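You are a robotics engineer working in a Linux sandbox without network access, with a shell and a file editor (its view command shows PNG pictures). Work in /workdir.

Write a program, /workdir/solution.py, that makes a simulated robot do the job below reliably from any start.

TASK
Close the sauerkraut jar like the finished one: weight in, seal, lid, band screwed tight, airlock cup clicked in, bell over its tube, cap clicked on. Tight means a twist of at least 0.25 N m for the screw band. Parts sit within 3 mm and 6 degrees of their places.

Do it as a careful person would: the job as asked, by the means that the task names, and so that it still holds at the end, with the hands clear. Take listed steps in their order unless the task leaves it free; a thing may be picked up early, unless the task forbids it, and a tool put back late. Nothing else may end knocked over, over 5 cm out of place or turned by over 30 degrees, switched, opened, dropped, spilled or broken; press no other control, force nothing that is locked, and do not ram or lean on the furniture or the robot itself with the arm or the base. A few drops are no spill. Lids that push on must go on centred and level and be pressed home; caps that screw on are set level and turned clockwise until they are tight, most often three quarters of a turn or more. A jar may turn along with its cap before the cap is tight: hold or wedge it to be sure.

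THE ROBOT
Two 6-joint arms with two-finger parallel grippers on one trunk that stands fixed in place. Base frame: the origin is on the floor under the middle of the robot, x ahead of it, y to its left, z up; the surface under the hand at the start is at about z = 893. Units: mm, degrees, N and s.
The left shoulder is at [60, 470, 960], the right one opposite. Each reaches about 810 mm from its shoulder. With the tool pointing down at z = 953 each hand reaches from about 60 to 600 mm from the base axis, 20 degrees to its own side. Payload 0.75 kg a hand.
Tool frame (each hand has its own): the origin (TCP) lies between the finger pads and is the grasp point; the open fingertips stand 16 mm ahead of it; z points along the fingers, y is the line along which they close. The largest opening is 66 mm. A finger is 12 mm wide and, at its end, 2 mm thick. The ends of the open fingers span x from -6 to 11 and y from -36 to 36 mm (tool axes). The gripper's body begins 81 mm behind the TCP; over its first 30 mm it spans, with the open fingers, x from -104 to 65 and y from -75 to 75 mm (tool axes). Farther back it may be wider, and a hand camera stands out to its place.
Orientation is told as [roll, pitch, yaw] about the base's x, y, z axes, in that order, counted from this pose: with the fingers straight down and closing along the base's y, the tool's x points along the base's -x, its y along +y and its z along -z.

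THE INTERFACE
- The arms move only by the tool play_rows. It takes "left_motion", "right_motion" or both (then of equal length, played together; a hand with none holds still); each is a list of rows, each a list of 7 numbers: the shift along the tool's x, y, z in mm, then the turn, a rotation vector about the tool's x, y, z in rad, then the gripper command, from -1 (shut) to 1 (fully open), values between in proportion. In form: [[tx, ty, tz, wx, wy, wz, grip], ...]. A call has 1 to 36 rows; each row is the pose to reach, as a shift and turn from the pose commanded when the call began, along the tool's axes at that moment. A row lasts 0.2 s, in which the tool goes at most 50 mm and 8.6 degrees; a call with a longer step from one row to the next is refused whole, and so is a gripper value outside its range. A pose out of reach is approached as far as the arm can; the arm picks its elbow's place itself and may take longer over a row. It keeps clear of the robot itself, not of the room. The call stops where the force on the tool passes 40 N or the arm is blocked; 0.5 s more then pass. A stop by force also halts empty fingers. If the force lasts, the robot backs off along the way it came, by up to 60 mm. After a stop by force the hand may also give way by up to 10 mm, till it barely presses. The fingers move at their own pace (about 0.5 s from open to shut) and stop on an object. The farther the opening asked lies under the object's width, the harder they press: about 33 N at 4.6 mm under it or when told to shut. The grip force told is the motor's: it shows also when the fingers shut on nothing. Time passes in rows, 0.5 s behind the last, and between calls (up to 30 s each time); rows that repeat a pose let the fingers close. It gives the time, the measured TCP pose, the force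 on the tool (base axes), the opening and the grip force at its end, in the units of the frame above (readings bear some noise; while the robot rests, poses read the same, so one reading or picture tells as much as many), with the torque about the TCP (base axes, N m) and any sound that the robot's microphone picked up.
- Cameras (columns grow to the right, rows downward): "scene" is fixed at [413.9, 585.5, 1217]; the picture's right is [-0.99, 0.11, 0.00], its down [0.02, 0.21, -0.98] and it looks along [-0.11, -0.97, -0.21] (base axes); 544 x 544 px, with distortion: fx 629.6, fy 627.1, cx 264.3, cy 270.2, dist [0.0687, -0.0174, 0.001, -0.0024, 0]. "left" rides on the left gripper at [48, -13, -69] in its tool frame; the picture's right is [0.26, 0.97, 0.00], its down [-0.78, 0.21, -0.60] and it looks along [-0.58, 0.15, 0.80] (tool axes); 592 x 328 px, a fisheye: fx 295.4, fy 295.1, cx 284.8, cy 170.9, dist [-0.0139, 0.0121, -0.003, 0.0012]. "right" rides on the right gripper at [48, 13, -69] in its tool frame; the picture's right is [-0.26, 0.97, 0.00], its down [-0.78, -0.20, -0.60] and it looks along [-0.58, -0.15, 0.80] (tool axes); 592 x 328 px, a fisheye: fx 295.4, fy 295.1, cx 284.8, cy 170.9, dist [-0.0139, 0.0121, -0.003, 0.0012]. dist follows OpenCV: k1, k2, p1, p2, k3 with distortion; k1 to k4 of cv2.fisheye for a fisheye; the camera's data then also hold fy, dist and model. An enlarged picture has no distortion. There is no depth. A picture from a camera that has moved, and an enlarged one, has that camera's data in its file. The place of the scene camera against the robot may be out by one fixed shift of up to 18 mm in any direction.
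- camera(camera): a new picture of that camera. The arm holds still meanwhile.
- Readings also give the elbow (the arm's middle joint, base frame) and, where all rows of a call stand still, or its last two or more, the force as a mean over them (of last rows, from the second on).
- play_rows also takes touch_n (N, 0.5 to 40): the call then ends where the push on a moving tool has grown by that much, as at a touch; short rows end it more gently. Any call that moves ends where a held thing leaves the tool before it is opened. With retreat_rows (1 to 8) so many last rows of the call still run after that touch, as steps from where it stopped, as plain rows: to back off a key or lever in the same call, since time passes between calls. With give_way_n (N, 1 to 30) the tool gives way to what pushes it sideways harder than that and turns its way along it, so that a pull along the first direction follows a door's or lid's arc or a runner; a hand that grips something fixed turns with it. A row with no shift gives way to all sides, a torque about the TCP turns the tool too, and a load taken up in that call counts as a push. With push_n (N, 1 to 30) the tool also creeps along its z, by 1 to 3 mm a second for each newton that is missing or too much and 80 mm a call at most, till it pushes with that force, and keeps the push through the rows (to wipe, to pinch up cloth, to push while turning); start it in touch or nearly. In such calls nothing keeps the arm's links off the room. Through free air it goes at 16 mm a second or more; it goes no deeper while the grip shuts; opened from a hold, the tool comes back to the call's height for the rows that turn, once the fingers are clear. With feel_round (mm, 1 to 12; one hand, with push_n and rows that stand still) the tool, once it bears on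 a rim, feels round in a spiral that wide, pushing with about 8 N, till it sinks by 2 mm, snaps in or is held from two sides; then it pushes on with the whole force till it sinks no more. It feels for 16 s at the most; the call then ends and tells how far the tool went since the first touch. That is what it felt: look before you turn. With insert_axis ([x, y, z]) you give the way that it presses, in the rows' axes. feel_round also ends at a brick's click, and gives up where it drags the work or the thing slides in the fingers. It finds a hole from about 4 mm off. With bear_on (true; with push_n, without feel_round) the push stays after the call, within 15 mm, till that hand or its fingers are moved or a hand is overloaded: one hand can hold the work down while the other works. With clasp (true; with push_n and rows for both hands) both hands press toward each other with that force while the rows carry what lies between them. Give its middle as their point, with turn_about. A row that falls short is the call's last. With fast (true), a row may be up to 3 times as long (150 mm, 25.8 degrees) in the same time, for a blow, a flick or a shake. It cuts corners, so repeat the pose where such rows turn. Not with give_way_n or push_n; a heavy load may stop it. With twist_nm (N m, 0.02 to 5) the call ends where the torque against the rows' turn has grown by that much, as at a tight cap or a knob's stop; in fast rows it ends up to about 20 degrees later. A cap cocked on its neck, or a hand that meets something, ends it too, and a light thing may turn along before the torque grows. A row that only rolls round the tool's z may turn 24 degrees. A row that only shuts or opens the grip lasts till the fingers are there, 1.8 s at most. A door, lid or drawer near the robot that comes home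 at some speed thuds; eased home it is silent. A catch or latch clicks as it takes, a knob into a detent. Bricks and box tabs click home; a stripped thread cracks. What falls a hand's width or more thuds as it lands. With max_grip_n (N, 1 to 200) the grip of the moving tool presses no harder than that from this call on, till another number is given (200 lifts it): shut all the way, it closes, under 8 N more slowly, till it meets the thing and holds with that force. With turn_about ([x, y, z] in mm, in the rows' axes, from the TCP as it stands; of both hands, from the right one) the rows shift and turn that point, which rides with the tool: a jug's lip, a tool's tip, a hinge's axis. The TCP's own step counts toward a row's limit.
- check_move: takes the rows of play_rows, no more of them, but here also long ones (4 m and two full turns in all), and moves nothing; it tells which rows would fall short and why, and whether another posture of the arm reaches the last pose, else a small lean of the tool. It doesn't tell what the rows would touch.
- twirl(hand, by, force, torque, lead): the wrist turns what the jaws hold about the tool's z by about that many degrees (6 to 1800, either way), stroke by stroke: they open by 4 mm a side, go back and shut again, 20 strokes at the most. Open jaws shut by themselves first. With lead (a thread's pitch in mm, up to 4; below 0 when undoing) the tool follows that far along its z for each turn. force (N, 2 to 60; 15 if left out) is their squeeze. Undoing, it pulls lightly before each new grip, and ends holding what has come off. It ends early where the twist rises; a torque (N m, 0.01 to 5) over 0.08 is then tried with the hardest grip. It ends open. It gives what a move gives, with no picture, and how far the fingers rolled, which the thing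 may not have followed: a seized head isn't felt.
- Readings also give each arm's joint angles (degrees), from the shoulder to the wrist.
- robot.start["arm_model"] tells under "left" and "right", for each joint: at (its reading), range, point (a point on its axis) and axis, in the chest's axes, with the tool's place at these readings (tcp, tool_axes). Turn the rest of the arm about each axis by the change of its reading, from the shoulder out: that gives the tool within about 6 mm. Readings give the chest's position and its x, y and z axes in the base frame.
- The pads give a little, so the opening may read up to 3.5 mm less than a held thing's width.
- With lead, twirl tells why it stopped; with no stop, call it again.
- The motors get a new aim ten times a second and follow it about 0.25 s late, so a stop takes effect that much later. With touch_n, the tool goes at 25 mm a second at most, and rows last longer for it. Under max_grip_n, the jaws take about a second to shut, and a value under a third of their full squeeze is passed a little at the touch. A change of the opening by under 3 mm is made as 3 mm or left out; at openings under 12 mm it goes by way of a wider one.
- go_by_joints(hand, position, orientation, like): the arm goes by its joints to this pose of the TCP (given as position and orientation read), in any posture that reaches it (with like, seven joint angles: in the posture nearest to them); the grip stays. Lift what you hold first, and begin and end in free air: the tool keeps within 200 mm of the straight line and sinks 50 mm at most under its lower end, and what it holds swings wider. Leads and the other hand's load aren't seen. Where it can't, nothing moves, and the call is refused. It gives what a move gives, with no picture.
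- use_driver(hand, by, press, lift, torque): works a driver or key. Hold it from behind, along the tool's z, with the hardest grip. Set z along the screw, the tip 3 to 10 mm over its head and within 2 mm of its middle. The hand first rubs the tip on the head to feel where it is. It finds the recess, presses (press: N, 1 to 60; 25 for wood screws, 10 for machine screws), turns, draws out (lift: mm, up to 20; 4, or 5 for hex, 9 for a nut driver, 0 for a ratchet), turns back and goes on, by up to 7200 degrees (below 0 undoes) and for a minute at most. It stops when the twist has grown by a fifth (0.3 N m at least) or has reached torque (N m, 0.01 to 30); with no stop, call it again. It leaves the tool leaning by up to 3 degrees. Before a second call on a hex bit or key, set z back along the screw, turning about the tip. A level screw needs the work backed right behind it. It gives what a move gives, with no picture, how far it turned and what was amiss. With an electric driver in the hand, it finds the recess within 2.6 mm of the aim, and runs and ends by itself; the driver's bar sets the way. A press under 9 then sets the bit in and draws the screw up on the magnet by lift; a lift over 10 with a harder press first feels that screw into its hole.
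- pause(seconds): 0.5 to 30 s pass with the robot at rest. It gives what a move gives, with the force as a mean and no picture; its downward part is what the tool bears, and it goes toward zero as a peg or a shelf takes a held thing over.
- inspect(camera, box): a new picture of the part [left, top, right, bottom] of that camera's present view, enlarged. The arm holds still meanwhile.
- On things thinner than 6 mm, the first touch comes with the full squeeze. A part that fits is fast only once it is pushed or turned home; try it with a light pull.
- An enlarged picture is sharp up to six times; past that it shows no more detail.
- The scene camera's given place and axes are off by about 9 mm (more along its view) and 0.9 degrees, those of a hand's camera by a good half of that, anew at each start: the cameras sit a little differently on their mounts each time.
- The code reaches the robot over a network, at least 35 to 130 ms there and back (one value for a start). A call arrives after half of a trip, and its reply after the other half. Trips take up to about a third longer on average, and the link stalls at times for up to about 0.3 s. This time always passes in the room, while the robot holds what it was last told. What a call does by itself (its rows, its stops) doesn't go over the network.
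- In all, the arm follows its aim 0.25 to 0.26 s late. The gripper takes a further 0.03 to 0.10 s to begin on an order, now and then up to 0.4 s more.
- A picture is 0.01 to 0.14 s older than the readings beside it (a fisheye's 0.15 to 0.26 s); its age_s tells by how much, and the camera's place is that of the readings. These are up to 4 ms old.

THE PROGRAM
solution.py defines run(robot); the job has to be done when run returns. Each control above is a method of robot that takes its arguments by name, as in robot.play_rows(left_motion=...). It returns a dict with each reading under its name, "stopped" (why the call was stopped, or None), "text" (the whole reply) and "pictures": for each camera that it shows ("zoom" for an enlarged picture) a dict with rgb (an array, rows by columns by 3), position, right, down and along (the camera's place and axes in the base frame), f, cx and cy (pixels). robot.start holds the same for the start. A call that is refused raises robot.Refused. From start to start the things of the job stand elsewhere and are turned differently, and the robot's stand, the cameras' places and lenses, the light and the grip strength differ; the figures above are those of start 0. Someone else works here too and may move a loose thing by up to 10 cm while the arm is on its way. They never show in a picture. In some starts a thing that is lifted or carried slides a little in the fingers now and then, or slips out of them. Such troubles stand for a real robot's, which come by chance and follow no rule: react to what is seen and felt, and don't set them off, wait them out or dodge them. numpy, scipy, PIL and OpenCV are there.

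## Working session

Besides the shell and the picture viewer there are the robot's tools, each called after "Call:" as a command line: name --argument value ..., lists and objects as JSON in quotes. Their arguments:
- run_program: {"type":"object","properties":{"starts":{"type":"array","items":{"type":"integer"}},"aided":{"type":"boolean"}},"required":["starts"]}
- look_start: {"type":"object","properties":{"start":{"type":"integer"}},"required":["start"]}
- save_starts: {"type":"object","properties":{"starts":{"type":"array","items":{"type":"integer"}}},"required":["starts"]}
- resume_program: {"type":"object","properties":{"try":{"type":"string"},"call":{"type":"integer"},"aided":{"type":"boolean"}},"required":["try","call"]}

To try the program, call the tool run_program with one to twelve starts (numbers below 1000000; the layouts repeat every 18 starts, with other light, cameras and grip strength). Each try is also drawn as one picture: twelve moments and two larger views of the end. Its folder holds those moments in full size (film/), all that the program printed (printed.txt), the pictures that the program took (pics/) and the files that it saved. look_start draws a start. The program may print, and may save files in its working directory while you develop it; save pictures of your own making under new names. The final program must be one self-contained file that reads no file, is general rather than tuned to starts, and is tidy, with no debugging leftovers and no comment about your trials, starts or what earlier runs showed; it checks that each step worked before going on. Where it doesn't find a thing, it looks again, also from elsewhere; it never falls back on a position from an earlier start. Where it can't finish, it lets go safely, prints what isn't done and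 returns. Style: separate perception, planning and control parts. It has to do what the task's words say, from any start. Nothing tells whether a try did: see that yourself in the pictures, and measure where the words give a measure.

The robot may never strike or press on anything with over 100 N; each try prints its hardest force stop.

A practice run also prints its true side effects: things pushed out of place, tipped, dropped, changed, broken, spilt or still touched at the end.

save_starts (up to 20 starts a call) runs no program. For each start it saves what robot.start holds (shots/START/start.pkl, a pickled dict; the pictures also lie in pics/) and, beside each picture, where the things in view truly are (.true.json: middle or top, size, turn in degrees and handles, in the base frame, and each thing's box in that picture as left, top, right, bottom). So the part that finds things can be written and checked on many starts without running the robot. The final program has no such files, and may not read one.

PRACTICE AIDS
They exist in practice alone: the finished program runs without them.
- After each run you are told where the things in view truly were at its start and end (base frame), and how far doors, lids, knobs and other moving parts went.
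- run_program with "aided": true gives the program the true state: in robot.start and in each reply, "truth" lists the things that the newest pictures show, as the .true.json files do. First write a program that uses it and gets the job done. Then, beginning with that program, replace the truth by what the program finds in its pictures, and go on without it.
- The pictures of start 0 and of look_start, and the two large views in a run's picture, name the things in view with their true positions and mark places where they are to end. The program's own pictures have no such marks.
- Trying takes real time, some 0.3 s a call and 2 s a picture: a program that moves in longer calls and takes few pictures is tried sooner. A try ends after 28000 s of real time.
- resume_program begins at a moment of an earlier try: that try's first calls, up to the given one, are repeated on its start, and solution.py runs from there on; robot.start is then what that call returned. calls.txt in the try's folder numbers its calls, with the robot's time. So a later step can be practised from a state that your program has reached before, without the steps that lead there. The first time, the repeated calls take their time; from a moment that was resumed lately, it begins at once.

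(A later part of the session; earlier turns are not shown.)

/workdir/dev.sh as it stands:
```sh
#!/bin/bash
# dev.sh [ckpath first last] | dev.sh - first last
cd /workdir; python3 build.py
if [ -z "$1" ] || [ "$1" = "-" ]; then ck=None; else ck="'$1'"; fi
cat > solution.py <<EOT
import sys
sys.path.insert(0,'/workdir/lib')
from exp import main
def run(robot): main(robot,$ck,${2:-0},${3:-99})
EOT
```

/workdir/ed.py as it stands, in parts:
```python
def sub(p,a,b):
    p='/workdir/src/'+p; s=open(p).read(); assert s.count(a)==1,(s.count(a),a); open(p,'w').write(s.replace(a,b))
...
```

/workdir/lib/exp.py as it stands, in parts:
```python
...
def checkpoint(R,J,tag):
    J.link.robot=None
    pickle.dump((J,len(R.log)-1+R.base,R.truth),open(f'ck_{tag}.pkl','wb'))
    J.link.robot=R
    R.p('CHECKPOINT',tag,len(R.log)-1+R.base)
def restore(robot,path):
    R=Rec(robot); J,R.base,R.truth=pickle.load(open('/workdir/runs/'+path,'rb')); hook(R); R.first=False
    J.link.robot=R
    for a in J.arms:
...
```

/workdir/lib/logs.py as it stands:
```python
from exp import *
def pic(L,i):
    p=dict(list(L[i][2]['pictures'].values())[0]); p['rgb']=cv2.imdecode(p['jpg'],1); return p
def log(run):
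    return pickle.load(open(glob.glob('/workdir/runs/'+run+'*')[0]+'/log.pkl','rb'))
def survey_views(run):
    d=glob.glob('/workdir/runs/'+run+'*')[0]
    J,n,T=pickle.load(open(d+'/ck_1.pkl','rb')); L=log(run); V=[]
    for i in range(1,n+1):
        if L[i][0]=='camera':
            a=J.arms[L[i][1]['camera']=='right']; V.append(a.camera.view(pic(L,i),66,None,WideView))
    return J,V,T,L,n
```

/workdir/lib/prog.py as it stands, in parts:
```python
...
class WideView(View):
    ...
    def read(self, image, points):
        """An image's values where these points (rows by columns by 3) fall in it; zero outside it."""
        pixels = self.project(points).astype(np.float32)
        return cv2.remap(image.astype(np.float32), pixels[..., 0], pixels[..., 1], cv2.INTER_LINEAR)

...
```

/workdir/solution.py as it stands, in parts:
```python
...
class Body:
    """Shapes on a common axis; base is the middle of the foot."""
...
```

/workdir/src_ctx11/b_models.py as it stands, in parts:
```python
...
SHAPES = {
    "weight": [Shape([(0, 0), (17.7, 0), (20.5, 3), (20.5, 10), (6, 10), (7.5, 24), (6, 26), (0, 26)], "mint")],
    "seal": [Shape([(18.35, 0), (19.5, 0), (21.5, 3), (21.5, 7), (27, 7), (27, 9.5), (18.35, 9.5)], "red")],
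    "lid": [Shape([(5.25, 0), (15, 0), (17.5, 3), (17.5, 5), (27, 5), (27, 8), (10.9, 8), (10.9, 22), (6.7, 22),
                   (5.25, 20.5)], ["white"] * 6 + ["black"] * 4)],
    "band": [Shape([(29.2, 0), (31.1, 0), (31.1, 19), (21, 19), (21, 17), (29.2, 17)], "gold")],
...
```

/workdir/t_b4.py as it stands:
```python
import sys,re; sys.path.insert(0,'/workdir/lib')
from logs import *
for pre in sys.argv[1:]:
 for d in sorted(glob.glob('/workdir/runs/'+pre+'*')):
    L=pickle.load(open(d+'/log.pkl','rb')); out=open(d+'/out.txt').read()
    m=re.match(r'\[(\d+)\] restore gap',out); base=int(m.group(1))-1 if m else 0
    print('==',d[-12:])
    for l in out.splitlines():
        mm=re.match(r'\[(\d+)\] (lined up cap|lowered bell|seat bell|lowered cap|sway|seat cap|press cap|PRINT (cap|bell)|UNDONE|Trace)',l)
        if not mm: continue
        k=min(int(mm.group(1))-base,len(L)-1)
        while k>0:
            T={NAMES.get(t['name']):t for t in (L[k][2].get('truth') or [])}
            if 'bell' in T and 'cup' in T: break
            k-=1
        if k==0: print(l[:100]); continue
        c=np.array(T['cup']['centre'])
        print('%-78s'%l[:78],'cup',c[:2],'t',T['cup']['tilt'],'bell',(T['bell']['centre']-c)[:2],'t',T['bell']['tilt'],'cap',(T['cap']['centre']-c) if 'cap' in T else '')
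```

View /tmp/t.png

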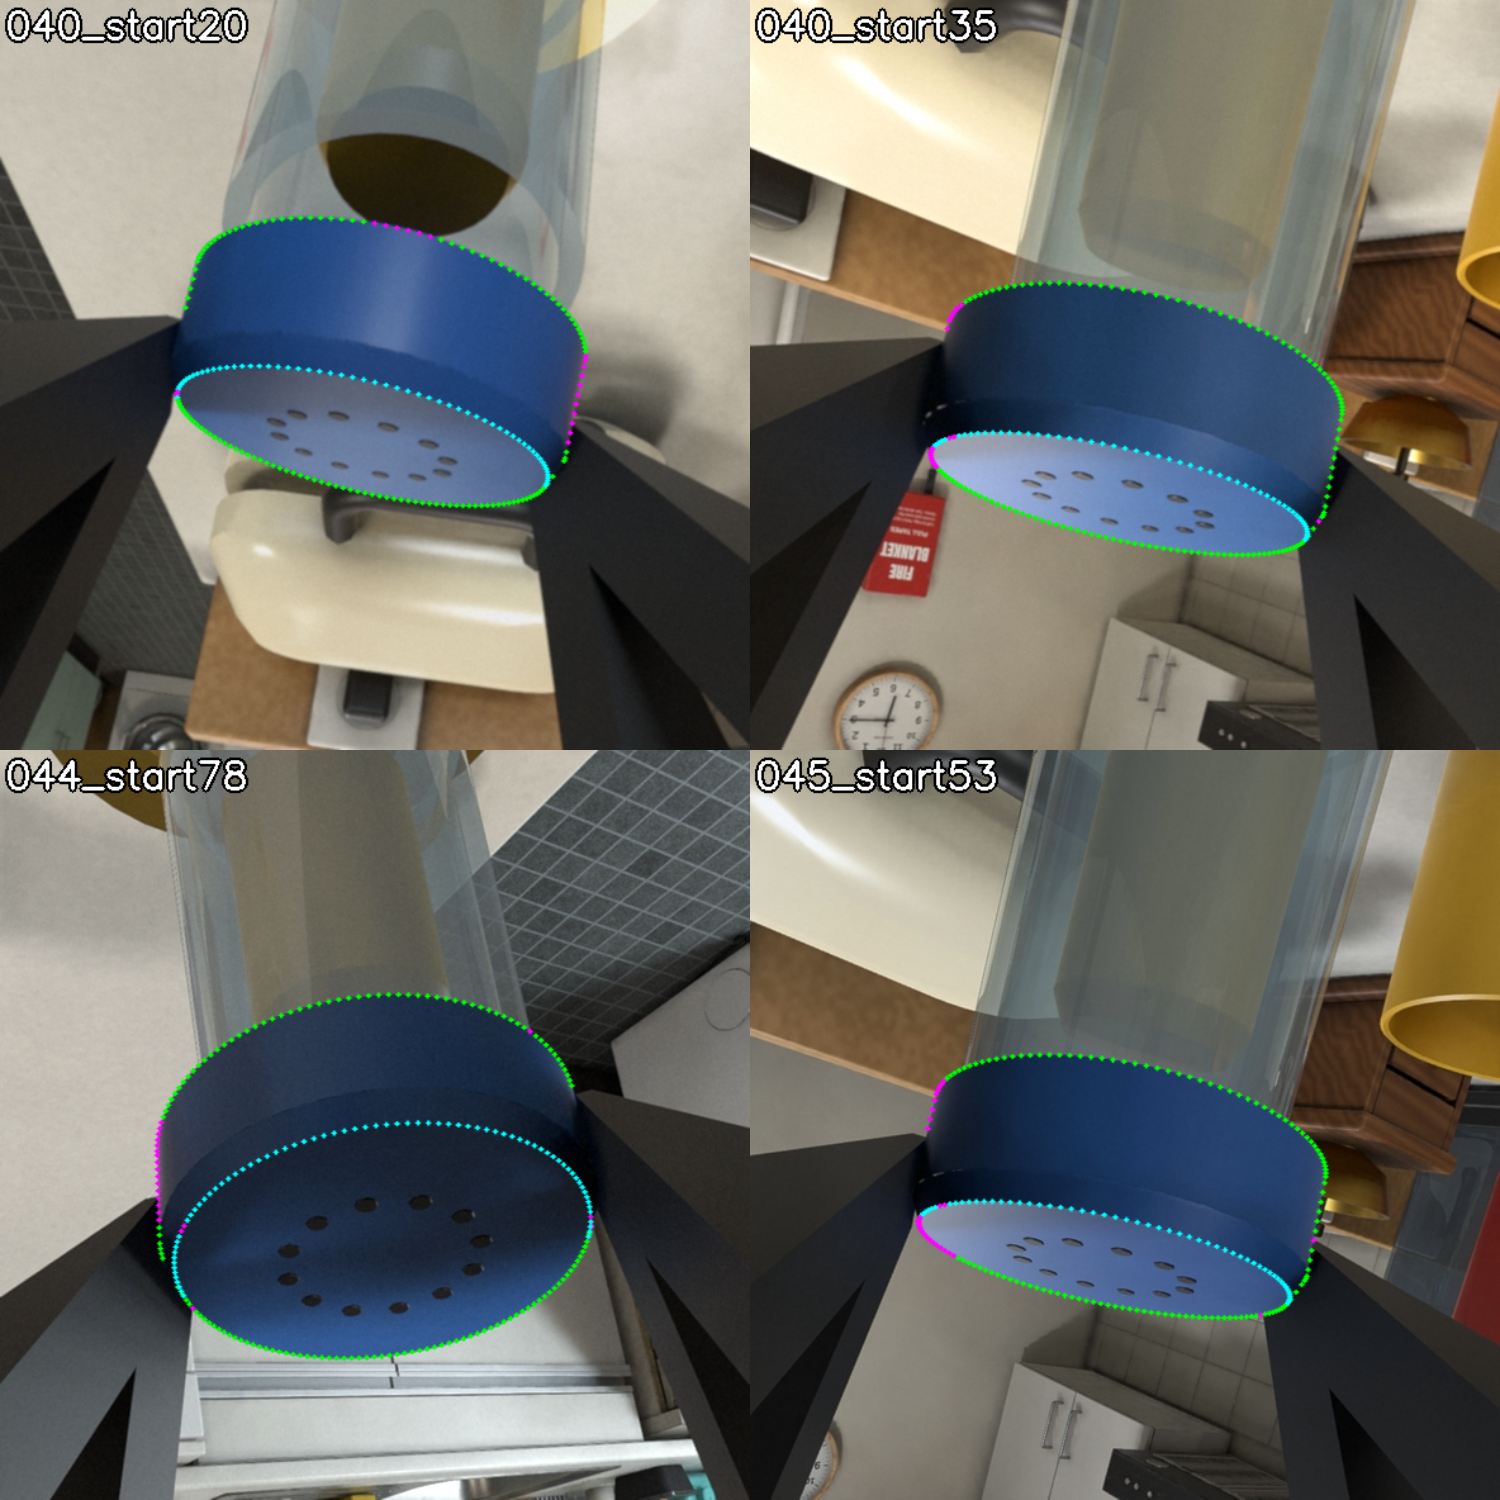

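```bash
cd /workdir && python3 - <<'E'
import re,glob,numpy as np,collections
Z=collections.defaultdict(list); W=collections.defaultdict(list)
for d in sorted(glob.glob('runs/04[0-6]*')):
    try: out=open(d+'/out.txt').read()
    except Exception: continue
    for m in re.finditer(r'aim (\w+) \[(.*?)\].*\n\[\d+\] aim \1 \[(.*?)\].*\n\[\d+\] grip (\S+) (\S+)',out):
        a=[float(x) for x in m.group(2).split()]; b=[float(x) for x in m.group(3).split()]
        Z[m.group(1)].append((a[2],b[2],float(m.group(5))))
for n,z in Z.items(): print(n,len(z),np.median(z,0).round(2),np.std(z,0).round(2))
E
grep -n "cap" src/d_planning.py src/b_models.py
```

```text
weight 28 [-0.8  -0.47 13.3 ] [0.7  0.46 0.12]
seal 27 [-0.52 -0.25  8.6 ] [0.73 0.43 0.51]
lid 29 [ 0.03 -0.05 20.9 ] [0.45 0.34 0.5 ]
band 32 [-1.00e-02  3.00e-02  6.11e+01] [0.67 0.58 8.97]
cup 33 [-0.24 -0.32 33.1 ] [ 1.12  1.16 13.16]
bell 28 [-0.32 -0.12 20.2 ] [0.79 0.61 0.34]
cap 24 [ 0.62  0.29 39.6 ] [0.74 0.52 0.25]
src/d_planning.py:226:    "cap": Hold(39.8, 14, [3], range(0, 43, 6)),
src/d_planning.py:235:    "cap": [Hold(39.8, 14, [3], (48,)), Hold(39.8, 14, [7], range(48, 58, 3))],
src/d_planning.py:332:# Band and cap have little play. The low edge is hooked over the rim below, which centres the part as it swings level.
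src/d_planning.py:334:             "cap": ((6, 3, 14), (6, 1, 14), (-2.5, 0, 12), (-2.5, -3, 6), (-1, -6, 1))}
src/d_planning.py:557:PRESSES = {"seal": (9.5, 44.0), "lid": (8.0, 40.0), "cup": (52.5, 0.0), "cap": (12.0, 0.0)}
src/b_models.py:14:    "cap": [Shape([(0, 0), (19.9, 0), (19.9, 9.8), (18.8, 12), (0, 12)], "blue")],
src/b_models.py:21:SEATS = {"weight": 91.0, "seal": 118.0, "lid": 122.5, "band": 113.5, "cup": 129.3, "bell": 153.0, "cap": 185.0}
src/b_models.py:23:RESTS = {**SEATS, "seal": 123.0, "band": 119.0, "cup": 130.3, "cap": 186.0}
src/b_models.py:30:             "cap": (4.5, 7)}
src/b_models.py:34:    SHAPES[name][0].raised(SEATS[name]) for name in ("lid", "band", "cup", "cap")]
src/b_models.py:55:PATCHES = {"weight": ("mint", 12, 21), "seal": ("red", 7, 28), "cap": ("blue", 9, 21), "band": ("gold", 13, 33),
```

```bash
cd /workdir && python3 - <<'E'
from ed import *
sub('b_models.py','[(0, 0), (19.9, 0), (19.9, 9.8), (18.8, 12), (0, 12)]','[(0, 0), (20.1, 0), (20.1, 9.9), (18.9, 12.4), (0, 12.4)]')
s=open('lib/exp.py').read()
s=s.replace("    J.link.robot=R\n    for a in J.arms:\n","    J.link.robot=R\n    J.scene.shapes['cap']=SHAPES['cap']\n    if 'cap' in J.bodies: J.bodies['cap']=Body(SHAPES['cap'],J.bodies['cap'].base,J.bodies['cap'].axis)\n    for a in J.arms:\n")
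open('lib/exp.py','w').write(s)
E
grep -n "CHECKPOINT" runs/046_start36/out.txt runs/045_start53/out.txt runs/040_start29/out.txt runs/040_start35/out.txt runs/044_start78/out.txt | grep -E " (7|8) "; ./dev.sh 046_start36/ck_7.pkl 7 99; cat solution.py
```

```text
runs/046_start36/out.txt:199:[409] CHECKPOINT 7 409
runs/046_start36/out.txt:232:[484] CHECKPOINT 8 484
runs/045_start53/out.txt:198:[406] CHECKPOINT 7 406
runs/045_start53/out.txt:224:[469] CHECKPOINT 8 469
runs/040_start29/out.txt:206:[447] CHECKPOINT 7 447
runs/040_start29/out.txt:232:[507] CHECKPOINT 8 507
runs/040_start35/out.txt:200:[420] CHECKPOINT 7 420
runs/040_start35/out.txt:226:[477] CHECKPOINT 8 477
runs/044_start78/out.txt:212:[488] CHECKPOINT 7 488
runs/044_start78/out.txt:237:[540] CHECKPOINT 8 540
import sys
sys.path.insert(0,'/workdir/lib')
from exp import main
def run(robot): main(robot,'046_start36/ck_7.pkl',7,99)
```

Call:
resume_program --try "046_start36" --call 409 --aided true

```text
start 36: the program ran to its end; ended at 763 s after 57 calls; force stops 0; side effects: none; picture: runs/054_start36/film.png
truly, at the start (base frame, mm): sauerkraut jar middle [480.0, -112.0, 955.0], turned 111.0 degrees; pickle weight middle [347.0, -34.0, 906.0], turned 177.0 degrees; jar seal middle [332.0, -145.0, 898.0], turned -82.0 degrees; airlock lid middle [413.0, -291.0, 904.0], turned 121.0 degrees; airlock bell middle [407.0, -53.0, 908.0], turned 25.0 degrees; screw band middle [455.0, 27.0, 902.0], turned 176.0 degrees; airlock cup middle [546.0, -32.0, 910.0], turned 84.0 degrees; dust cap middle [414.0, -195.0, 899.0], turned 171.0 degrees; waffle iron lid middle [470.0, -449.0, 982.0], turned to -0.0 degrees (shut 0.0, open 100.0); waffle iron middle [470.0, -466.0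, 929.0], turned 180.0 degrees; finished kraut jar middle [620.0, -130.0, 992.0], turned -135.0 degrees; airlock stand middle [532.0, 10.0, 903.0], turned 180.0 degrees; batter jug middle [634.0, -259.0, 943.0], turned 110.0 degrees
truly, at the end (base frame, mm): sauerkraut jar middle [425.0, -119.0, 955.0], turned 110.0 degrees; pickle weight middle [426.0, -119.0, 996.0], turned 156.0 degrees; airlock lid middle [425.0, -120.0, 1026.0], turned -136.0 degrees; airlock bell middle [426.0, -119.0, 1061.0], turned 94.0 degrees; screw band middle [425.0, -119.0, 1016.0], turned -48.0 degrees; airlock cup middle [425.0, -120.0, 1055.0], turned 169.0 degrees; dust cap middle [425.0, -120.0, 1084.0], turned -167.0 degrees; waffle iron lid middle [470.0, -449.0, 982.0], turned to -0.0 degrees (shut 0.0, open 100.0); waffle iron middle [470.0, -466.0, 929.0], turned 180.0 degrees; waffle iron dial middle [528.0, -363.0, 929.0], turned to 0.0 degrees (shut 0.0, open 90.0)
truly, parts that move: waffle iron lid turns from 0 (shut) to 100 (open) degrees: -0 at the start, -0 to -0 on the way, -0 at the end; top baking drawer slides from 0 (shut) to 392 (open) mm: 0 at the start, 0 to 0 on the way, 0 at the end; second baking drawer slides from 0 (shut) to 392 (open) mm: 0 at the start, 0 to 0 on the way, 0 at the end; waffle iron dial turns from 0 (shut) to 90 (open) degrees: 0 at the start, 0 to 0 on the way, 0 at the end
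undone []
```

```bash
cd /workdir && python3 t_cap.py cap 054; python3 t_b4.py 054; grep -E "aim cap|load cap|aim jar" runs/054*/out.txt; ./dev.sh 040_start29/ck_7.pkl 7 99
```

```text
054_start36 0 r lean 29 side  1 ahead err   1.7 (res  0.7) lateral  1.1 z 42.0 tilt 14 ahead [0.7 0.7] 
== /054_start36
[436] lined up cap [0.45 0.53 0.13]                                            cup [ 425. -120.] t 0 bell [1. 1.] t 0 cap [ 6.  7. 42.]
[440] lowered cap 186.8 [0.01 0.17 0.02] 0.39                                  cup [ 425. -120.] t 0 bell [1. 1.] t 0 cap [ 0.  1. 32.]
[442] sway [ 0.1   0.14 -0.  ] 0.85 0.66 219 [17.55  9.01  8.86]               cup [ 425. -119.] t 0 bell [1. 0.] t 0 cap [ 0.  0. 30.]
[446] seat cap [ 0.05 -0.26  0.47] 0.33 0.96 0.95 152                          cup [ 425. -120.] t 0 bell [1. 1.] t 0 cap [ 0.  0. 30.]
[459] press cap 4 [-1.22 -1.85  0.81] [-7.3, -7.1, -6.4] None                  cup [ 425. -120.] t 0 bell [1. 1.] t 0 cap [ 0.  0. 30.]
[460] press cap 8 [-0.28 -1.55  0.2 ] [1.0, 1.3, 6.6] None                     cup [ 425. -120.] t 0 bell [1. 1.] t 0 cap [ 0.  1. 30.]
[461] press cap 12 [-0.65 -2.11  0.02] [-4.9, -6.8, 4.2] None                  cup [ 425. -120.] t 0 bell [1. 1.] t 0 cap [ 0.  0. 30.]
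[462] press cap 16 [-0.79 -2.11 -0.87] [-0.1, 0.1, 12.9] None                  cup [ 425. -120.] t 0 bell [1. 1.] t 0 cap [ 0.  0. 29.]
[466] UNDONE []                                                                cup [ 425. -120.] t 0 bell [1. 1.] t 0 cap [ 0.  0. 29.]
[414] aim cap [-0.12  0.26  0.19] tilt 0.37 sup 0.85 0.9 170 [0.23 0.08 0.12]
[416] aim cap [-0.18  0.14  0.41] tilt 0.16 sup 0.81 0.87 204 [0.17 0.06 0.08]
[423] load cap [-1.21 -1.45  0.39] turned 0.2 sup 0.8 0.84 150 w 39.5
[425] aim jar [-1.   -0.42 -0.4 ] tilt 0.24 sup 0.96 0.7 114 [0.19 0.13 0.15]
[427] load cap [-0.02  0.03 -0.  ] turned 0.03 sup 0.93 0.91 158 w 39.5
[429] aim jar [0.32 0.24 0.78] tilt 0.23 sup 0.9 0.46 127 [0.14 0.11 0.14]
[437] load cap [-0.  0.  0.] turned 0.25 sup 0.88 0.88 158 w 39.5
[440] load cap [ 0.01 -0.02 -0.  ] turned 0.2 sup 0.92 0.92 158 w 39.5
[448] aim jar [ 0.42 -0.22  0.34] tilt 0.75 sup 0.91 0.73 330 [0.06 0.05 0.11]
[450] aim jar [-0.61 -0.98 -1.16] tilt 0.48 sup 0.87 0.68 404 [0.06 0.05 0.1 ]
```

Call:
resume_program --try "040_start29" --call 447 --aided true

```text
start 29: the program ran to its end; ended at 694 s after 2 calls; force stops 0; side effects: none; picture: runs/055_start29/film.png
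truly, at the start (base frame, mm): sauerkraut jar middle [437.0, 88.0, 955.0], turned -8.0 degrees; pickle weight middle [341.0, 231.0, 906.0], turned 122.0 degrees; jar seal middle [364.0, -12.0, 898.0], turned -28.0 degrees; airlock lid middle [330.0, 134.0, 904.0], turned -137.0 degrees; airlock bell middle [348.0, -117.0, 908.0], turned 21.0 degrees; screw band middle [453.0, 215.0, 902.0], turned 162.0 degrees; airlock cup middle [542.0, 168.0, 910.0], turned 97.0 degrees; dust cap middle [448.0, 5.0, 899.0], turned -176.0 degrees; waffle iron lid middle [470.0, -249.0, 982.0], turned to -0.0 degrees (shut 0.0, open 100.0); waffle iron dial middle [528.0, -163.0, 929.0], turned to 0.0 degrees (shut 0.0, open 90.0); waffle iron middle [470.0, -266.0, 929.0], turned 180.0 degrees; airlock stand middle [532.0, 210.0, 903.0], turned 180.0 degrees; finished kraut jar middle [620.0, 70.0, 992.0], turned -135.0 degrees; batter jug middle [634.0, -59.0, 943.0], turned 110.0 degrees
truly, at the end (base frame, mm): sauerkraut jar middle [412.0, 102.0, 955.0], turned -5.0 degrees; pickle weight middle [412.0, 102.0, 996.0], turned 121.0 degrees; jar seal middle [412.0, 102.0, 1016.0], turned -24.0 degrees; airlock lid middle [412.0, 103.0, 1026.0], turned -128.0 degrees; airlock bell middle [413.0, 104.0, 1061.0], turned 39.0 degrees; screw band middle [412.0, 102.0, 1016.0], turned -40.0 degrees; airlock cup middle [412.0, 103.0, 1055.0], turned 65.0 degrees; dust cap middle [448.0, 5.0, 899.0], turned -176.0 degrees; airlock stand middle [532.0, 210.0, 903.0], turned 180.0 degrees; finished kraut jar middle [620.0, 70.0, 992.0], turned -135.0 degrees; waffle iron lid middle [470.0, -249.0, 982.0], turned to -0.0 degrees (shut 0.0, open 100.0); waffle iron middle [470.0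, -266.0, 929.0], turned 180.0 degrees; batter jug middle [634.0, -59.0, 943.0], turned 110.0 degrees; waffle iron dial middle [528.0, -163.0, 929.0], turned to 0.0 degrees (shut 0.0, open 90.0); top baking drawer middle [540.0, 56.0, 743.0], slid to 0.0 (shut 0.0, open 392.0)
truly, parts that move: waffle iron lid turns from 0 (shut) to 100 (open) degrees: -0 at the start, -0 to -0 on the way, -0 at the end; waffle iron dial turns from 0 (shut) to 90 (open) degrees: 0 at the start, 0 to 0 on the way, 0 at the end; top baking drawer slides from 0 (shut) to 392 (open) mm: 0 at the start, 0 to 0 on the way, 0 at the end; vacuum pump knob slides from 0 (shut) to 26 (open) mm: -0 at the start, -0 to -0 on the way, -0 at the end; vacuum canister lid turns from 0 (shut) to 102 (open) degrees: -0 at the start, -0 to -0 on the way, -0 at the end; vacuum release button slides from 0 (shut) to 3 (open) mm: -0 at the start, -0 to -0 on the way, -0 at the end; coffee mill crank turns from 0 (shut) to 360 (open) degrees: -0 at the start, -0 to -0 on the way, -0 at the end; second baking drawer slides from 0 (shut) to 392 (open) mm: 0 at the start, 0 to 0 on the way, 0 at the end
ame=name))
                 ~~~~~~~^^^^^^^^^^^^^^^^^^^^^^^^^^^^^^^^^^^^^^^^^^^^^^^^^^^^^^^^^^^^^^^^^^^^^^^^^^^^^^^
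  File "/workdir/lib/prog.py", line 1293, in best_of
    best = min(best, (cost + further_cost(choice), choice), key=lambda entry: entry[0])
                             ~~~~~~~~~~~~^^^^^^^^
  File "/workdir/lib/prog.py", line 1497, in grasp_cost
    return posture_cost(space, kinematics, poses, openings, target)
  File "/workdir/lib/prog.py", line 1278, in posture_cost
    if room < space.margin:
              ^^^^^^^^^^^^
AttributeError: 'Space' object has no attribute 'margin'
```

```bash
cd /workdir && sed -i "s/    J.scene.shapes\['cap'\]=SHAPES\['cap'\]/    J.scene.shapes['cap']=SHAPES['cap']; J.space.margin=Space.MARGIN/" lib/exp.py && ./dev.sh 040_start29/ck_7.pkl 7 99
```

```text
(no output)
```

Call:
resume_program --try "040_start29" --call 447 --aided true

```text
start 29: the program ran to its end; ended at 696 s after 3 calls; force stops 0; side effects: none; picture: runs/056_start29/film.png
truly, at the start (base frame, mm): sauerkraut jar middle [437.0, 88.0, 955.0], turned -8.0 degrees; pickle weight middle [341.0, 231.0, 906.0], turned 122.0 degrees; jar seal middle [364.0, -12.0, 898.0], turned -28.0 degrees; airlock lid middle [330.0, 134.0, 904.0], turned -137.0 degrees; airlock bell middle [348.0, -117.0, 908.0], turned 21.0 degrees; screw band middle [453.0, 215.0, 902.0], turned 162.0 degrees; airlock cup middle [542.0, 168.0, 910.0], turned 97.0 degrees; dust cap middle [448.0, 5.0, 899.0], turned -176.0 degrees; waffle iron lid middle [470.0, -249.0, 982.0], turned to -0.0 degrees (shut 0.0, open 100.0); waffle iron dial middle [528.0, -163.0, 929.0], turned to 0.0 degrees (shut 0.0, open 90.0); waffle iron middle [470.0, -266.0, 929.0], turned 180.0 degrees; airlock stand middle [532.0, 210.0, 903.0], turned 180.0 degrees; finished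 kraut jar middle [620.0, 70.0, 992.0], turned -135.0 degrees; batter jug middle [634.0, -59.0, 943.0], turned 110.0 degrees
truly, at the end (base frame, mm): sauerkraut jar middle [412.0, 102.0, 955.0], turned -5.0 degrees; pickle weight middle [412.0, 102.0, 996.0], turned 121.0 degrees; airlock lid middle [412.0, 103.0, 1026.0], turned -128.0 degrees; airlock bell middle [413.0, 104.0, 1061.0], turned 39.0 degrees; screw band middle [412.0, 102.0, 1016.0], turned -40.0 degrees; airlock cup middle [412.0, 103.0, 1055.0], turned 65.0 degrees; dust cap middle [448.0, 5.0, 899.0], turned -176.0 degrees; airlock stand middle [532.0, 210.0, 903.0], turned 180.0 degrees; finished kraut jar middle [620.0, 70.0, 992.0], turned -135.0 degrees; waffle iron lid middle [470.0, -249.0, 982.0], turned to -0.0 degrees (shut 0.0, open 100.0); waffle iron middle [470.0, -266.0, 929.0], turned 180.0 degrees; batter jug middle [634.0, -59.0, 943.0], turned 110.0 degrees; waffle iron dial middle [528.0, -163.0, 929.0], turned to 0.0 degrees (shut 0.0, open 90.0); top baking drawer middle [540.0, 56.0, 743.0], slid to 0.0 (shut 0.0, open 392.0)
truly, parts that move: waffle iron lid turns from 0 (shut) to 100 (open) degrees: -0 at the start, -0 to -0 on the way, -0 at the end; waffle iron dial turns from 0 (shut) to 90 (open) degrees: 0 at the start, 0 to 0 on the way, 0 at the end; top baking drawer slides from 0 (shut) to 392 (open) mm: 0 at the start, 0 to 0 on the way, 0 at the end
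  ~~~~~~~~~^^^^^^^^^^^^^
  File "/workdir/lib/prog.py", line 2093, in pick
    self.travel(arm, stand_off(grasp.pose(self.bodies[name])))
    ~~~~~~~~~~~^^^^^^^^^^^^^^^^^^^^^^^^^^^^^^^^^^^^^^^^^^^^^^^
  File "/workdir/lib/prog.py", line 1952, in travel
    self.check_move(arm, arm.follow(part, free=True))
                         ~~~~~~~~~~^^^^^^^^^^^^^^^^^
  File "/workdir/lib/prog.py", line 1798, in follow
    offsets = self.camera.offsets - self.wind_up(self.burden * UP, PAD)
                                                 ^^^^^^^^^^^
AttributeError: 'Arm' object has no attribute 'burden'
```

```bash
cd /workdir && python3 t_cap.py cap 056; python3 t_b4.py 056; ./dev.sh 045_start53/ck_7.pkl 7 99
```

```text
== /056_start29
[450] Traceback (most recent call last):                                       cup [412. 103.] t 0 bell [1. 1.] t 0 cap [  36.  -98. -156.]
```

Call:
resume_program --try "045_start53" --call 406 --aided true

```text
start 53: the program ran to its end; ended at 792 s after 61 calls; force stops 0; side effects: none; picture: runs/057_start53/film.png
truly, at the start (base frame, mm): sauerkraut jar middle [427.0, 35.0, 955.0], turned 99.0 degrees; pickle weight middle [504.0, -157.0, 906.0], turned 23.0 degrees; jar seal middle [334.0, -1.0, 898.0], turned -134.0 degrees; airlock lid middle [359.0, -136.0, 904.0], turned 136.0 degrees; airlock bell middle [439.0, -238.0, 908.0], turned -47.0 degrees; screw band middle [671.0, 75.0, 902.0], turned -92.0 degrees; airlock cup middle [404.0, 146.0, 910.0], turned 93.0 degrees; dust cap middle [490.0, -61.0, 899.0], turned -171.0 degrees; waffle iron lid middle [470.0, -348.0, 982.0], turned to -0.0 degrees (shut 0.0, open 100.0); airlock stand middle [532.0, 110.0, 903.0], turned -180.0 degrees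; waffle iron dial middle [528.0, -262.0, 929.0], turned to 0.0 degrees (shut 0.0, open 90.0); waffle iron middle [470.0, -365.0, 929.0], turned -180.0 degrees; finished kraut jar middle [620.0, -30.0, 992.0], turned -135.0 degrees; batter jug middle [634.0, -159.0, 943.0], turned 110.0 degrees
truly, at the end (base frame, mm): sauerkraut jar middle [382.0, -73.0, 955.0], turned 76.0 degrees; pickle weight middle [382.0, -71.0, 996.0], turned 97.0 degrees; jar seal middle [382.0, -72.0, 1016.0], turned -141.0 degrees; airlock lid middle [381.0, -73.0, 1026.0], turned 160.0 degrees; airlock bell middle [439.0, -238.0, 908.0], turned -47.0 degrees; screw band middle [382.0, -73.0, 1016.0], turned 34.0 degrees; airlock cup middle [381.0, -73.0, 1055.0], turned 64.0 degrees; dust cap middle [381.0, -73.0, 1084.0], turned -149.0 degrees; waffle iron lid middle [470.0, -348.0, 982.0], turned to -0.0 degrees (shut 0.0, open 100.0); waffle iron middle [470.0, -365.0, 929.0], turned -180.0 degrees; waffle iron dial middle [528.0, -262.0, 929.0], turned to 0.0 degrees (shut 0.0, open 90.0)
truly, parts that move: waffle iron lid turns from 0 (shut) to 100 (open) degrees: -0 at the start, -0 to -0 on the way, -0 at the end; waffle iron dial turns from 0 (shut) to 90 (open) degrees: 0 at the start, 0 to 0 on the way, 0 at the end; top baking drawer slides from 0 (shut) to 392 (open) mm: 0 at the start, 0 to 0 on the way, 0 at the end; vacuum pump knob slides from 0 (shut) to 26 (open) mm: -0 at the start, -0 to -0 on the way, -0 at the end; vacuum canister lid turns from 0 (shut) to 102 (open) degrees: -0 at the start, -0 to -0 on the way, -0 at the end; vacuum release button slides from 0 (shut) to 3 (open) mm: -0 at the start, -0 to -0 on the way, -0 at the end; coffee mill crank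 turns from 0 (shut) to 360 (open) degrees: -0 at the start, -0 to -0 on the way, -0 at the end; second baking drawer slides from 0 (shut) to 392 (open) mm: 0 at the start, 0 to 0 on the way, 0 at the end
undone []
```

```bash
cd /workdir && python3 t_cap.py cap 057; python3 t_b4.py 057; python3 t_cap.py cap 040_start29 045_start53
```

```text
057_start53 0 l lean 56 side -1 ahead err   1.8 (res -0.1) lateral  2.2 z 41.0 tilt 14 ahead [ 0.5 -0.9] 
== /057_start53
[434] lined up cap [1.28 0.87 0.07]                                            cup [381. -73.] t 0 bell [  58. -165.] t 0 cap [-1.  6. 41.]
[437] lowered cap 186.8 [-0.41  0.22  0.51] 0.92                               cup [382. -74.] t 0 bell [  57. -164.] t 0 cap [ 0.  0. 32.]
[439] sway [ 1.11 -1.19  0.  ] 0.75 0.56 218 [6.11 8.11 9.33]                  cup [382. -74.] t 1 bell [  57. -164.] t 0 cap [ 1.  0. 30.]
[442] sway [ 0.04 -0.08  0.  ] 0.75 0.56 218 [6.11 8.11 9.33]                  cup [381. -73.] t 0 bell [  58. -165.] t 0 cap [ 0.  0. 32.]
[446] seat cap [0.32 0.49 0.08] 0.05 0.99 0.98 150                             cup [381. -73.] t 0 bell [  58. -165.] t 0 cap [ 0.  0. 30.]
[459] press cap 4 [-0.32 -1.05  0.06] [5.5, 6.2, 8.0] None                     cup [381. -73.] t 0 bell [  58. -165.] t 0 cap [ 0.  0. 30.]
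[460] press cap 8 [-0.47 -1.39 -0.24] [0.1, -0.2, 3.8] None                    cup [381. -73.] t 0 bell [  58. -165.] t 0 cap [ 0.  0. 30.]
[461] press cap 12 [-0.96 -2.05 -0.1 ] [-3.4, -6.1, 3.5] None                  cup [381. -74.] t 0 bell [  58. -164.] t 0 cap [-1.  0. 30.]
[462] press cap 16 [-0.72 -2.14 -0.41] [-1.3, -2.7, 10.9] None                 cup [381. -74.] t 0 bell [  58. -164.] t 0 cap [-1.  0. 30.]
[463] press cap 20 [-1.31 -3.23 -0.96] [0.4, 0.2, 17.0] None                   cup [380. -74.] t 1 bell [  59. -164.] t 0 cap [ 0. -1. 29.]
[467] UNDONE []                                                                cup [381. -73.] t 0 bell [  58. -165.] t 0 cap [ 0.  0. 29.]
040_start29 0 l lean 28 side  1 ahead err   2.4 (res  0.1) lateral  0.1 z 39.0 tilt 14 ahead [ 0.7 -0.7] 
045_start53 0 l lean 63 side -1 ahead err   3.5 (res  0.1) lateral  1.2 z 39.0 tilt 15 ahead [ 0.5 -0.9] 
```

```bash
cd /workdir && python3 - <<'E'
from ed import *
sub('b_models.py','[(0, 0), (20.1, 0), (20.1, 9.9), (18.9, 12.4), (0, 12.4)]','[(0, 0), (20.2, 0), (20.2, 9.95), (19, 12.5), (0, 12.5)]')
E
./dev.sh
```

```text
(no output)
```

Call:
run_program --starts '[65,71,74,83,89,94]' --aided true

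```text
start 65: the program ran to its end; ended at 791 s after 510 calls; force stops 0; side effects: none; picture: runs/058_start65/film.png
truly, at the start (base frame, mm): sauerkraut jar middle [437.0, 88.0, 955.0], turned -8.0 degrees; pickle weight middle [341.0, 231.0, 906.0], turned 122.0 degrees; jar seal middle [364.0, -12.0, 898.0], turned -28.0 degrees; airlock lid middle [329.0, 134.0, 904.0], turned -137.0 degrees; airlock bell middle [348.0, -117.0, 908.0], turned 21.0 degrees; screw band middle [453.0, 215.0, 902.0], turned 162.0 degrees; airlock cup middle [542.0, 168.0, 910.0], turned 97.0 degrees; dust cap middle [448.0, 5.0, 899.0], turned -176.0 degrees; waffle iron lid middle [470.0, -248.0, 982.0], turned to -0.0 degrees (shut 0.0, open 100.0); waffle iron middle [470.0, -265.0, 929.0], turned -180.0 degrees; airlock stand middle [532.0, 210.0, 903.0], turned -180.0 degrees; finished kraut jar middle [620.0, 70.0, 992.0], turned -135.0 degrees; vacuum pump knob middle [700.0, -340.0, 1099.0], slid to -0.0 (shut 0.0, open 26.0); vacuum canister lid middle [700.0, -333.0, 1042.0], turned to -0.0 degrees (shut 0.0, open 102.0); waffle iron dial middle [528.0, -162.0, 929.0], turned to 0.0 degrees (shut 0.0, open 90.0)
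truly, at the end (base frame, mm): sauerkraut jar middle [422.0, 107.0, 955.0], turned -7.0 degrees; pickle weight middle [424.0, 106.0, 996.0], turned 117.0 degrees; jar seal middle [422.0, 107.0, 1016.0], turned -79.0 degrees; airlock lid middle [422.0, 107.0, 1026.0], turned 160.0 degrees; airlock bell middle [421.0, 107.0, 1061.0], turned 40.0 degrees; screw band middle [422.0, 107.0, 1016.0], turned -30.0 degrees; airlock cup middle [422.0, 107.0, 1055.0], turned 172.0 degrees; dust cap middle [422.0, 107.0, 1084.0], turned 115.0 degrees; waffle iron lid middle [470.0, -248.0, 982.0], turned to -0.0 degrees (shut 0.0, open 100.0); waffle iron middle [470.0, -265.0, 929.0], turned -180.0 degrees; airlock stand middle [532.0, 210.0, 903.0], turned -180.0 degrees
truly, parts that move: waffle iron lid turns from 0 (shut) to 100 (open) degrees: -0 at the start, -0 to -0 on the way, -0 at the end; vacuum pump knob slides from 0 (shut) to 26 (open) mm: -0 at the start, -0 to -0 on the way, -0 at the end; vacuum canister lid turns from 0 (shut) to 102 (open) degrees: -0 at the start, -0 to -0 on the way, -0 at the end; waffle iron dial turns from 0 (shut) to 90 (open) degrees: 0 at the start, 0 to 0 on the way, 0 at the end; top baking drawer slides from 0 (shut) to 392 (open) mm: 0 at the start, 0 to 0 on the way, 0 at the end; coffee mill crank turns from 0 (shut) to 360 (open) degrees: -0 at the start, -0 to -0 on the way, -0 at the end; vacuum release button slides from 0 (shut) to 3 (open) mm: -0 at the start, -0 to -0 on the way, -0 at the end; second baking drawer slides from 0 (shut) to 392 (open) mm: 0 at the start, 0 to 0 on the way, 0 at the end
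undone []

start 71: the program ran to its end; ended at 427 s after 263 calls; force stops 0; side effects: none; picture: runs/058_start71/film.png
truly, at the start (base frame, mm): sauerkraut jar middle [427.0, 35.0, 955.0], turned 99.0 degrees; pickle weight middle [504.0, -157.0, 906.0], turned 23.0 degrees; jar seal middle [334.0, -1.0, 898.0], turned -134.0 degrees; airlock lid middle [359.0, -136.0, 904.0], turned 136.0 degrees; airlock bell middle [439.0, -238.0, 908.0], turned -47.0 degrees; screw band middle [671.0, 75.0, 902.0], turned -92.0 degrees; airlock cup middle [404.0, 146.0, 910.0], turned 93.0 degrees; dust cap middle [490.0, -61.0, 899.0], turned -171.0 degrees; waffle iron lid middle [470.0, -348.0, 982.0], turned to -0.0 degrees (shut 0.0, open 100.0); airlock stand middle [532.0, 110.0, 903.0], turned -180.0 degrees; waffle iron middle [470.0, -365.0, 929.0], turned -180.0 degrees; finished kraut jar middle [620.0, -30.0, 992.0], turned -135.0 degrees; batter jug middle [634.0, -159.0, 943.0], turned 110.0 degrees
truly, at the end (base frame, mm): sauerkraut jar middle [363.0, 75.0, 955.0], turned 96.0 degrees; pickle weight middle [364.0, 75.0, 996.0], turned 100.0 degrees; jar seal middle [363.0, 75.0, 1016.0], turned 179.0 degrees; airlock lid middle [363.0, 75.0, 1027.0], turned -167.0 degrees; airlock bell middle [439.0, -238.0, 908.0], turned -47.0 degrees; screw band middle [671.0, 75.0, 902.0], turned -92.0 degrees; airlock cup middle [404.0, 146.0, 910.0], turned 93.0 degrees; dust cap middle [490.0, -61.0, 899.0], turned -171.0 degrees; waffle iron lid middle [470.0, -348.0, 982.0], turned to -0.0 degrees (shut 0.0, open 100.0); waffle iron middle [470.0, -365.0, 929.0], turned -180.0 degrees; waffle iron dial middle [528.0, -262.0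, 929.0], turned to 0.0 degrees (shut 0.0, open 90.0)
truly, parts that move: waffle iron lid turns from 0 (shut) to 100 (open) degrees: -0 at the start, -0 to -0 on the way, -0 at the end; top baking drawer slides from 0 (shut) to 392 (open) mm: 0 at the start, 0 to 0 on the way, 0 at the end; waffle iron dial turns from 0 (shut) to 90 (open) degrees: 0 at the start, 0 to 0 on the way, 0 at the end; vacuum pump knob slides from 0 (shut) to 26 (open) mm: -0 at the start, -0 to -0 on the way, -0 at the end; vacuum canister lid turns from 0 (shut) to 102 (open) degrees: -0 at the start, -0 to -0 on the way, -0 at the end; coffee mill crank turns from 0 (shut) to 360 (open) degrees: -0 at the start, -0 to -0 on the way, -0 at the end; vacuum release button slides from 0 (shut) to 3 (open) mm: -0 at the start, -0 to -0 on the way, -0 at the end
undone ['band screwed tight', 'cup clicked in', 'bell over the tube', 'cap clicked on']

start 74: the program ran to its end; ended at 862 s after 526 calls; force stops 0; side effects: none; picture: runs/058_start74/film.png
truly, at the start (base frame, mm): sauerkraut jar middle [474.0, 123.0, 955.0], turned -103.0 degrees; pickle weight middle [414.0, 32.0, 906.0], turned 76.0 degrees; jar seal middle [445.0, -48.0, 898.0], turned -55.0 degrees; airlock lid middle [629.0, -13.0, 904.0], turned 102.0 degrees; airlock bell middle [347.0, 107.0, 908.0], turned 0.0 degrees; screw band middle [370.0, 182.0, 902.0], turned -134.0 degrees; airlock cup middle [578.0, 337.0, 910.0], turned -103.0 degrees; dust cap middle [499.0, 21.0, 899.0], turned -137.0 degrees; airlock stand middle [440.0, 242.0, 903.0], turned -135.0 degrees; finished kraut jar middle [601.0, 205.0, 992.0], turned -90.0 degrees
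truly, at the end (base frame, mm): sauerkraut jar middle [418.0, 96.0, 955.0], turned -109.0 degrees; pickle weight middle [418.0, 98.0, 996.0], turned 34.0 degrees; airlock lid middle [417.0, 96.0, 1026.0], turned 78.0 degrees; airlock bell middle [417.0, 96.0, 1061.0], turned -38.0 degrees; screw band middle [418.0, 96.0, 1016.0], turned 7.0 degrees; airlock cup middle [417.0, 96.0, 1055.0], turned 94.0 degrees; dust cap middle [417.0, 96.0, 1084.0], turned 167.0 degrees; airlock stand middle [440.0, 242.0, 903.0], turned -135.0 degrees
truly, parts that move: waffle iron lid turns from 0 (shut) to 100 (open) degrees: -0 at the start, -0 to -0 on the way, -0 at the end; top baking drawer slides from 0 (shut) to 392 (open) mm: 0 at the start, 0 to 0 on the way, 0 at the end; waffle iron dial turns from 0 (shut) to 90 (open) degrees: 0 at the start, 0 to 0 on the way, 0 at the end; vacuum pump knob slides from 0 (shut) to 26 (open) mm: -0 at the start, -0 to -0 on the way, -0 at the end; vacuum canister lid turns from 0 (shut) to 102 (open) degrees: -0 at the start, -0 to -0 on the way, -0 at the end; second baking drawer slides from 0 (shut) to 392 (open) mm: 0 at the start, 0 to 0 on the way, 0 at the end
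undone []

start 83: the program ran to its end; ended at 763 s after 499 calls; force stops 0; side effects: none; picture: runs/058_start83/film.png
truly, at the start (base frame, mm): sauerkraut jar middle [437.0, 88.0, 955.0], turned -8.0 degrees; pickle weight middle [341.0, 231.0, 906.0], turned 122.0 degrees; jar seal middle [364.0, -12.0, 898.0], turned -28.0 degrees; airlock lid middle [329.0, 134.0, 904.0], turned -137.0 degrees; airlock bell middle [348.0, -117.0, 908.0], turned 21.0 degrees; screw band middle [453.0, 215.0, 902.0], turned 162.0 degrees; airlock cup middle [542.0, 168.0, 910.0], turned 97.0 degrees; dust cap middle [448.0, 5.0, 899.0], turned -176.0 degrees; waffle iron lid middle [470.0, -248.0, 982.0], turned to -0.0 degrees (shut 0.0, open 100.0); waffle iron dial middle [528.0, -162.0, 929.0], turned to 0.0 degrees (shut 0.0, open 90.0); waffle iron middle [470.0, -265.0, 929.0], turned -180.0 degrees; airlock stand middle [532.0, 210.0, 903.0], turned -180.0 degrees; finished kraut jar middle [620.0, 70.0, 992.0], turned -135.0 degrees; batter jug middle [634.0, -59.0, 943.0], turned 110.0 degrees
truly, at the end (base frame, mm): sauerkraut jar middle [424.0, 110.0, 955.0], turned -13.0 degrees; pickle weight middle [425.0, 110.0, 996.0], turned 112.0 degrees; airlock lid middle [424.0, 111.0, 1026.0], turned -135.0 degrees; airlock bell middle [348.0, -117.0, 908.0], turned 21.0 degrees; screw band middle [424.0, 110.0, 1016.0], turned -36.0 degrees; airlock cup middle [409.0, 232.0, 925.0], turned 88.0 degrees; dust cap middle [448.0, 5.0, 899.0], turned -176.0 degrees; waffle iron lid middle [470.0, -248.0, 982.0], turned to -0.0 degrees (shut 0.0, open 100.0); waffle iron middle [470.0, -265.0, 929.0], turned -180.0 degrees; airlock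 stand middle [532.0, 210.0, 903.0], turned 180.0 degrees
truly, parts that move: waffle iron lid turns from 0 (shut) to 100 (open) degrees: -0 at the start, -0 to -0 on the way, -0 at the end; waffle iron dial turns from 0 (shut) to 90 (open) degrees: 0 at the start, 0 to 0 on the way, 0 at the end; top baking drawer slides from 0 (shut) to 392 (open) mm: 0 at the start, 0 to 0 on the way, 0 at the end; vacuum pump knob slides from 0 (shut) to 26 (open) mm: -0 at the start, -0 to -0 on the way, -0 at the end; vacuum canister lid turns from 0 (shut) to 102 (open) degrees: -0 at the start, -0 to -0 on the way, -0 at the end; vacuum release button slides from 0 (shut) to 3 (open) mm: -0 at the start, -0 to -0 on the way, -0 at the end; coffee mill crank turns from 0 (shut) to 360 (open) degrees: -0 at the start, -0 to -0 on the way, -0 at the end; second baking drawer slides from 0 (shut) to 392 (open) mm: 0 at the start, 0 to 0 on the way, 0 at the end
undone ['cup clicked in', 'bell over the tube', 'cap clicked on']

start 89: the program ran to its end; ended at 834 s after 522 calls; force stops 0; side effects: none; picture: runs/058_start89/film.png
truly, at the start (base frame, mm): sauerkraut jar middle [427.0, 35.0, 955.0], turned 99.0 degrees; pickle weight middle [504.0, -157.0, 906.0], turned 23.0 degrees; jar seal middle [334.0, -1.0, 898.0], turned -134.0 degrees; airlock lid middle [359.0, -136.0, 904.0], turned 136.0 degrees; airlock bell middle [439.0, -238.0, 908.0], turned -47.0 degrees; screw band middle [671.0, 75.0, 902.0], turned -92.0 degrees; airlock cup middle [404.0, 146.0, 910.0], turned 93.0 degrees; dust cap middle [490.0, -61.0, 899.0], turned -171.0 degrees; waffle iron lid middle [470.0, -349.0, 982.0], turned to -0.0 degrees (shut 0.0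, open 100.0); airlock stand middle [532.0, 110.0, 903.0], turned 180.0 degrees; waffle iron dial middle [528.0, -263.0, 929.0], turned to 0.0 degrees (shut 0.0, open 90.0); waffle iron middle [470.0, -366.0, 929.0], turned 180.0 degrees; finished kraut jar middle [620.0, -30.0, 992.0], turned -135.0 degrees; batter jug middle [634.0, -159.0, 943.0], turned 110.0 degrees
truly, at the end (base frame, mm): sauerkraut jar middle [362.0, 76.0, 955.0], turned 96.0 degrees; pickle weight middle [362.0, 77.0, 996.0], turned 62.0 degrees; jar seal middle [362.0, 76.0, 1016.0], turned 173.0 degrees; airlock lid middle [362.0, 77.0, 1026.0], turned -167.0 degrees; airlock bell middle [362.0, 77.0, 1061.0], turned 27.0 degrees; screw band middle [362.0, 76.0, 1016.0], turned 106.0 degrees; airlock cup middle [362.0, 77.0, 1055.0], turned 82.0 degrees; dust cap middle [362.0, 77.0, 1084.0], turned -123.0 degrees; waffle iron lid middle [470.0, -349.0, 982.0], turned to -0.0 degrees (shut 0.0, open 100.0); waffle iron middle [470.0, -366.0, 929.0], turned 180.0 degrees; waffle iron dial middle [528.0, -263.0, 929.0], turned to 0.0 degrees (shut 0.0, open 90.0)
truly, parts that move: waffle iron lid turns from 0 (shut) to 100 (open) degrees: -0 at the start, -0 to -0 on the way, -0 at the end; waffle iron dial turns from 0 (shut) to 90 (open) degrees: 0 at the start, 0 to 0 on the way, 0 at the end; top baking drawer slides from 0 (shut) to 392 (open) mm: 0 at the start, 0 to 0 on the way, 0 at the end; vacuum pump knob slides from 0 (shut) to 26 (open) mm: -0 at the start, -0 to -0 on the way, -0 at the end; vacuum canister lid turns from 0 (shut) to 102 (open) degrees: -0 at the start, -0 to -0 on the way, -0 at the end; vacuum release button slides from 0 (shut) to 3 (open) mm: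 -0 at the start, -0 to -0 on the way, -0 at the end; coffee mill crank turns from 0 (shut) to 360 (open) degrees: -0 at the start, -0 to -0 on the way, -0 at the end
undone []

start 94: the program ran to its end; ended at 789 s after 494 calls; force stops 0; side effects: none; picture: runs/058_start94/film.png
truly, at the start (base frame, mm): sauerkraut jar middle [442.0, 103.0, 955.0], turned -153.0 degrees; pickle weight middle [331.0, 58.0, 906.0], turned -137.0 degrees; jar seal middle [337.0, 182.0, 898.0], turned 14.0 degrees; airlock lid middle [380.0, -105.0, 904.0], turned -93.0 degrees; airlock bell middle [375.0, -8.0, 908.0], turned -175.0 degrees; screw band middle [455.0, 211.0, 902.0], turned -173.0 degrees; airlock cup middle [555.0, 175.0, 910.0], turned 110.0 degrees; dust cap middle [490.0, 8.0, 899.0], turned 25.0 degrees; waffle iron lid middle [470.0, -248.0, 982.0], turned to -0.0 degrees (shut 0.0, open 100.0); airlock stand middle [532.0, 210.0, 903.0], turned -180.0 degrees; waffle iron middle [470.0, -265.0, 929.0], turned -180.0 degrees; finished kraut jar middle [620.0, 70.0, 992.0], turned -135.0 degrees; vacuum pump knob middle [700.0, -340.0, 1099.0], slid to -0.0 (shut 0.0, open 26.0); vacuum canister lid middle [700.0, -333.0, 1042.0], turned to -0.0 degrees (shut 0.0, open 102.0); waffle iron dial middle [528.0, -162.0, 929.0], turned to 0.0 degrees (shut 0.0, open 90.0)
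truly, at the end (base frame, mm): sauerkraut jar middle [396.0, 101.0, 955.0], turned -160.0 degrees; pickle weight middle [397.0, 102.0, 996.0], turned -137.0 degrees; jar seal middle [397.0, 101.0, 1016.0], turned -26.0 degrees; airlock lid middle [396.0, 102.0, 1026.0], turned -88.0 degrees; airlock bell middle [396.0, 101.0, 1061.0], turned 134.0 degrees; screw band middle [396.0, 101.0, 1016.0], turned -89.0 degrees; airlock cup middle [396.0, 102.0, 1055.0], turned 83.0 degrees; dust cap middle [396.0, 102.0, 1084.0], turned -21.0 degrees; waffle iron lid middle [470.0, -248.0, 982.0], turned to -0.0 degrees (shut 0.0, open 100.0); waffle iron middle [470.0, -265.0, 929.0], turned -180.0 degrees; airlock stand middle [532.0, 211.0, 903.0], turned -180.0 degrees
truly, parts that move: waffle iron lid turns from 0 (shut) to 100 (open) degrees: -0 at the start, -0 to -0 on the way, -0 at the end; vacuum pump knob slides from 0 (shut) to 26 (open) mm: -0 at the start, -0 to -0 on the way, -0 at the end; vacuum canister lid turns from 0 (shut) to 102 (open) degrees: -0 at the start, -0 to -0 on the way, -0 at the end; waffle iron dial turns from 0 (shut) to 90 (open) degrees: 0 at the start, 0 to 0 on the way, 0 at the end; top baking drawer slides from 0 (shut) to 392 (open) mm: 0 at the start, 0 to 0 on the way, 0 at the end; vacuum release button slides from 0 (shut) to 3 (open) mm: -0 at the start, -0 to -0 on the way, -0 at the end; coffee mill crank turns from 0 (shut) to 360 (open) degrees: -0 at the start, -0 to -0 on the way, -0 at the end; second baking drawer slides from 0 (shut) to 392 (open) mm: 0 at the start, 0 to 0 on the way, 0 at the end
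undone []
```

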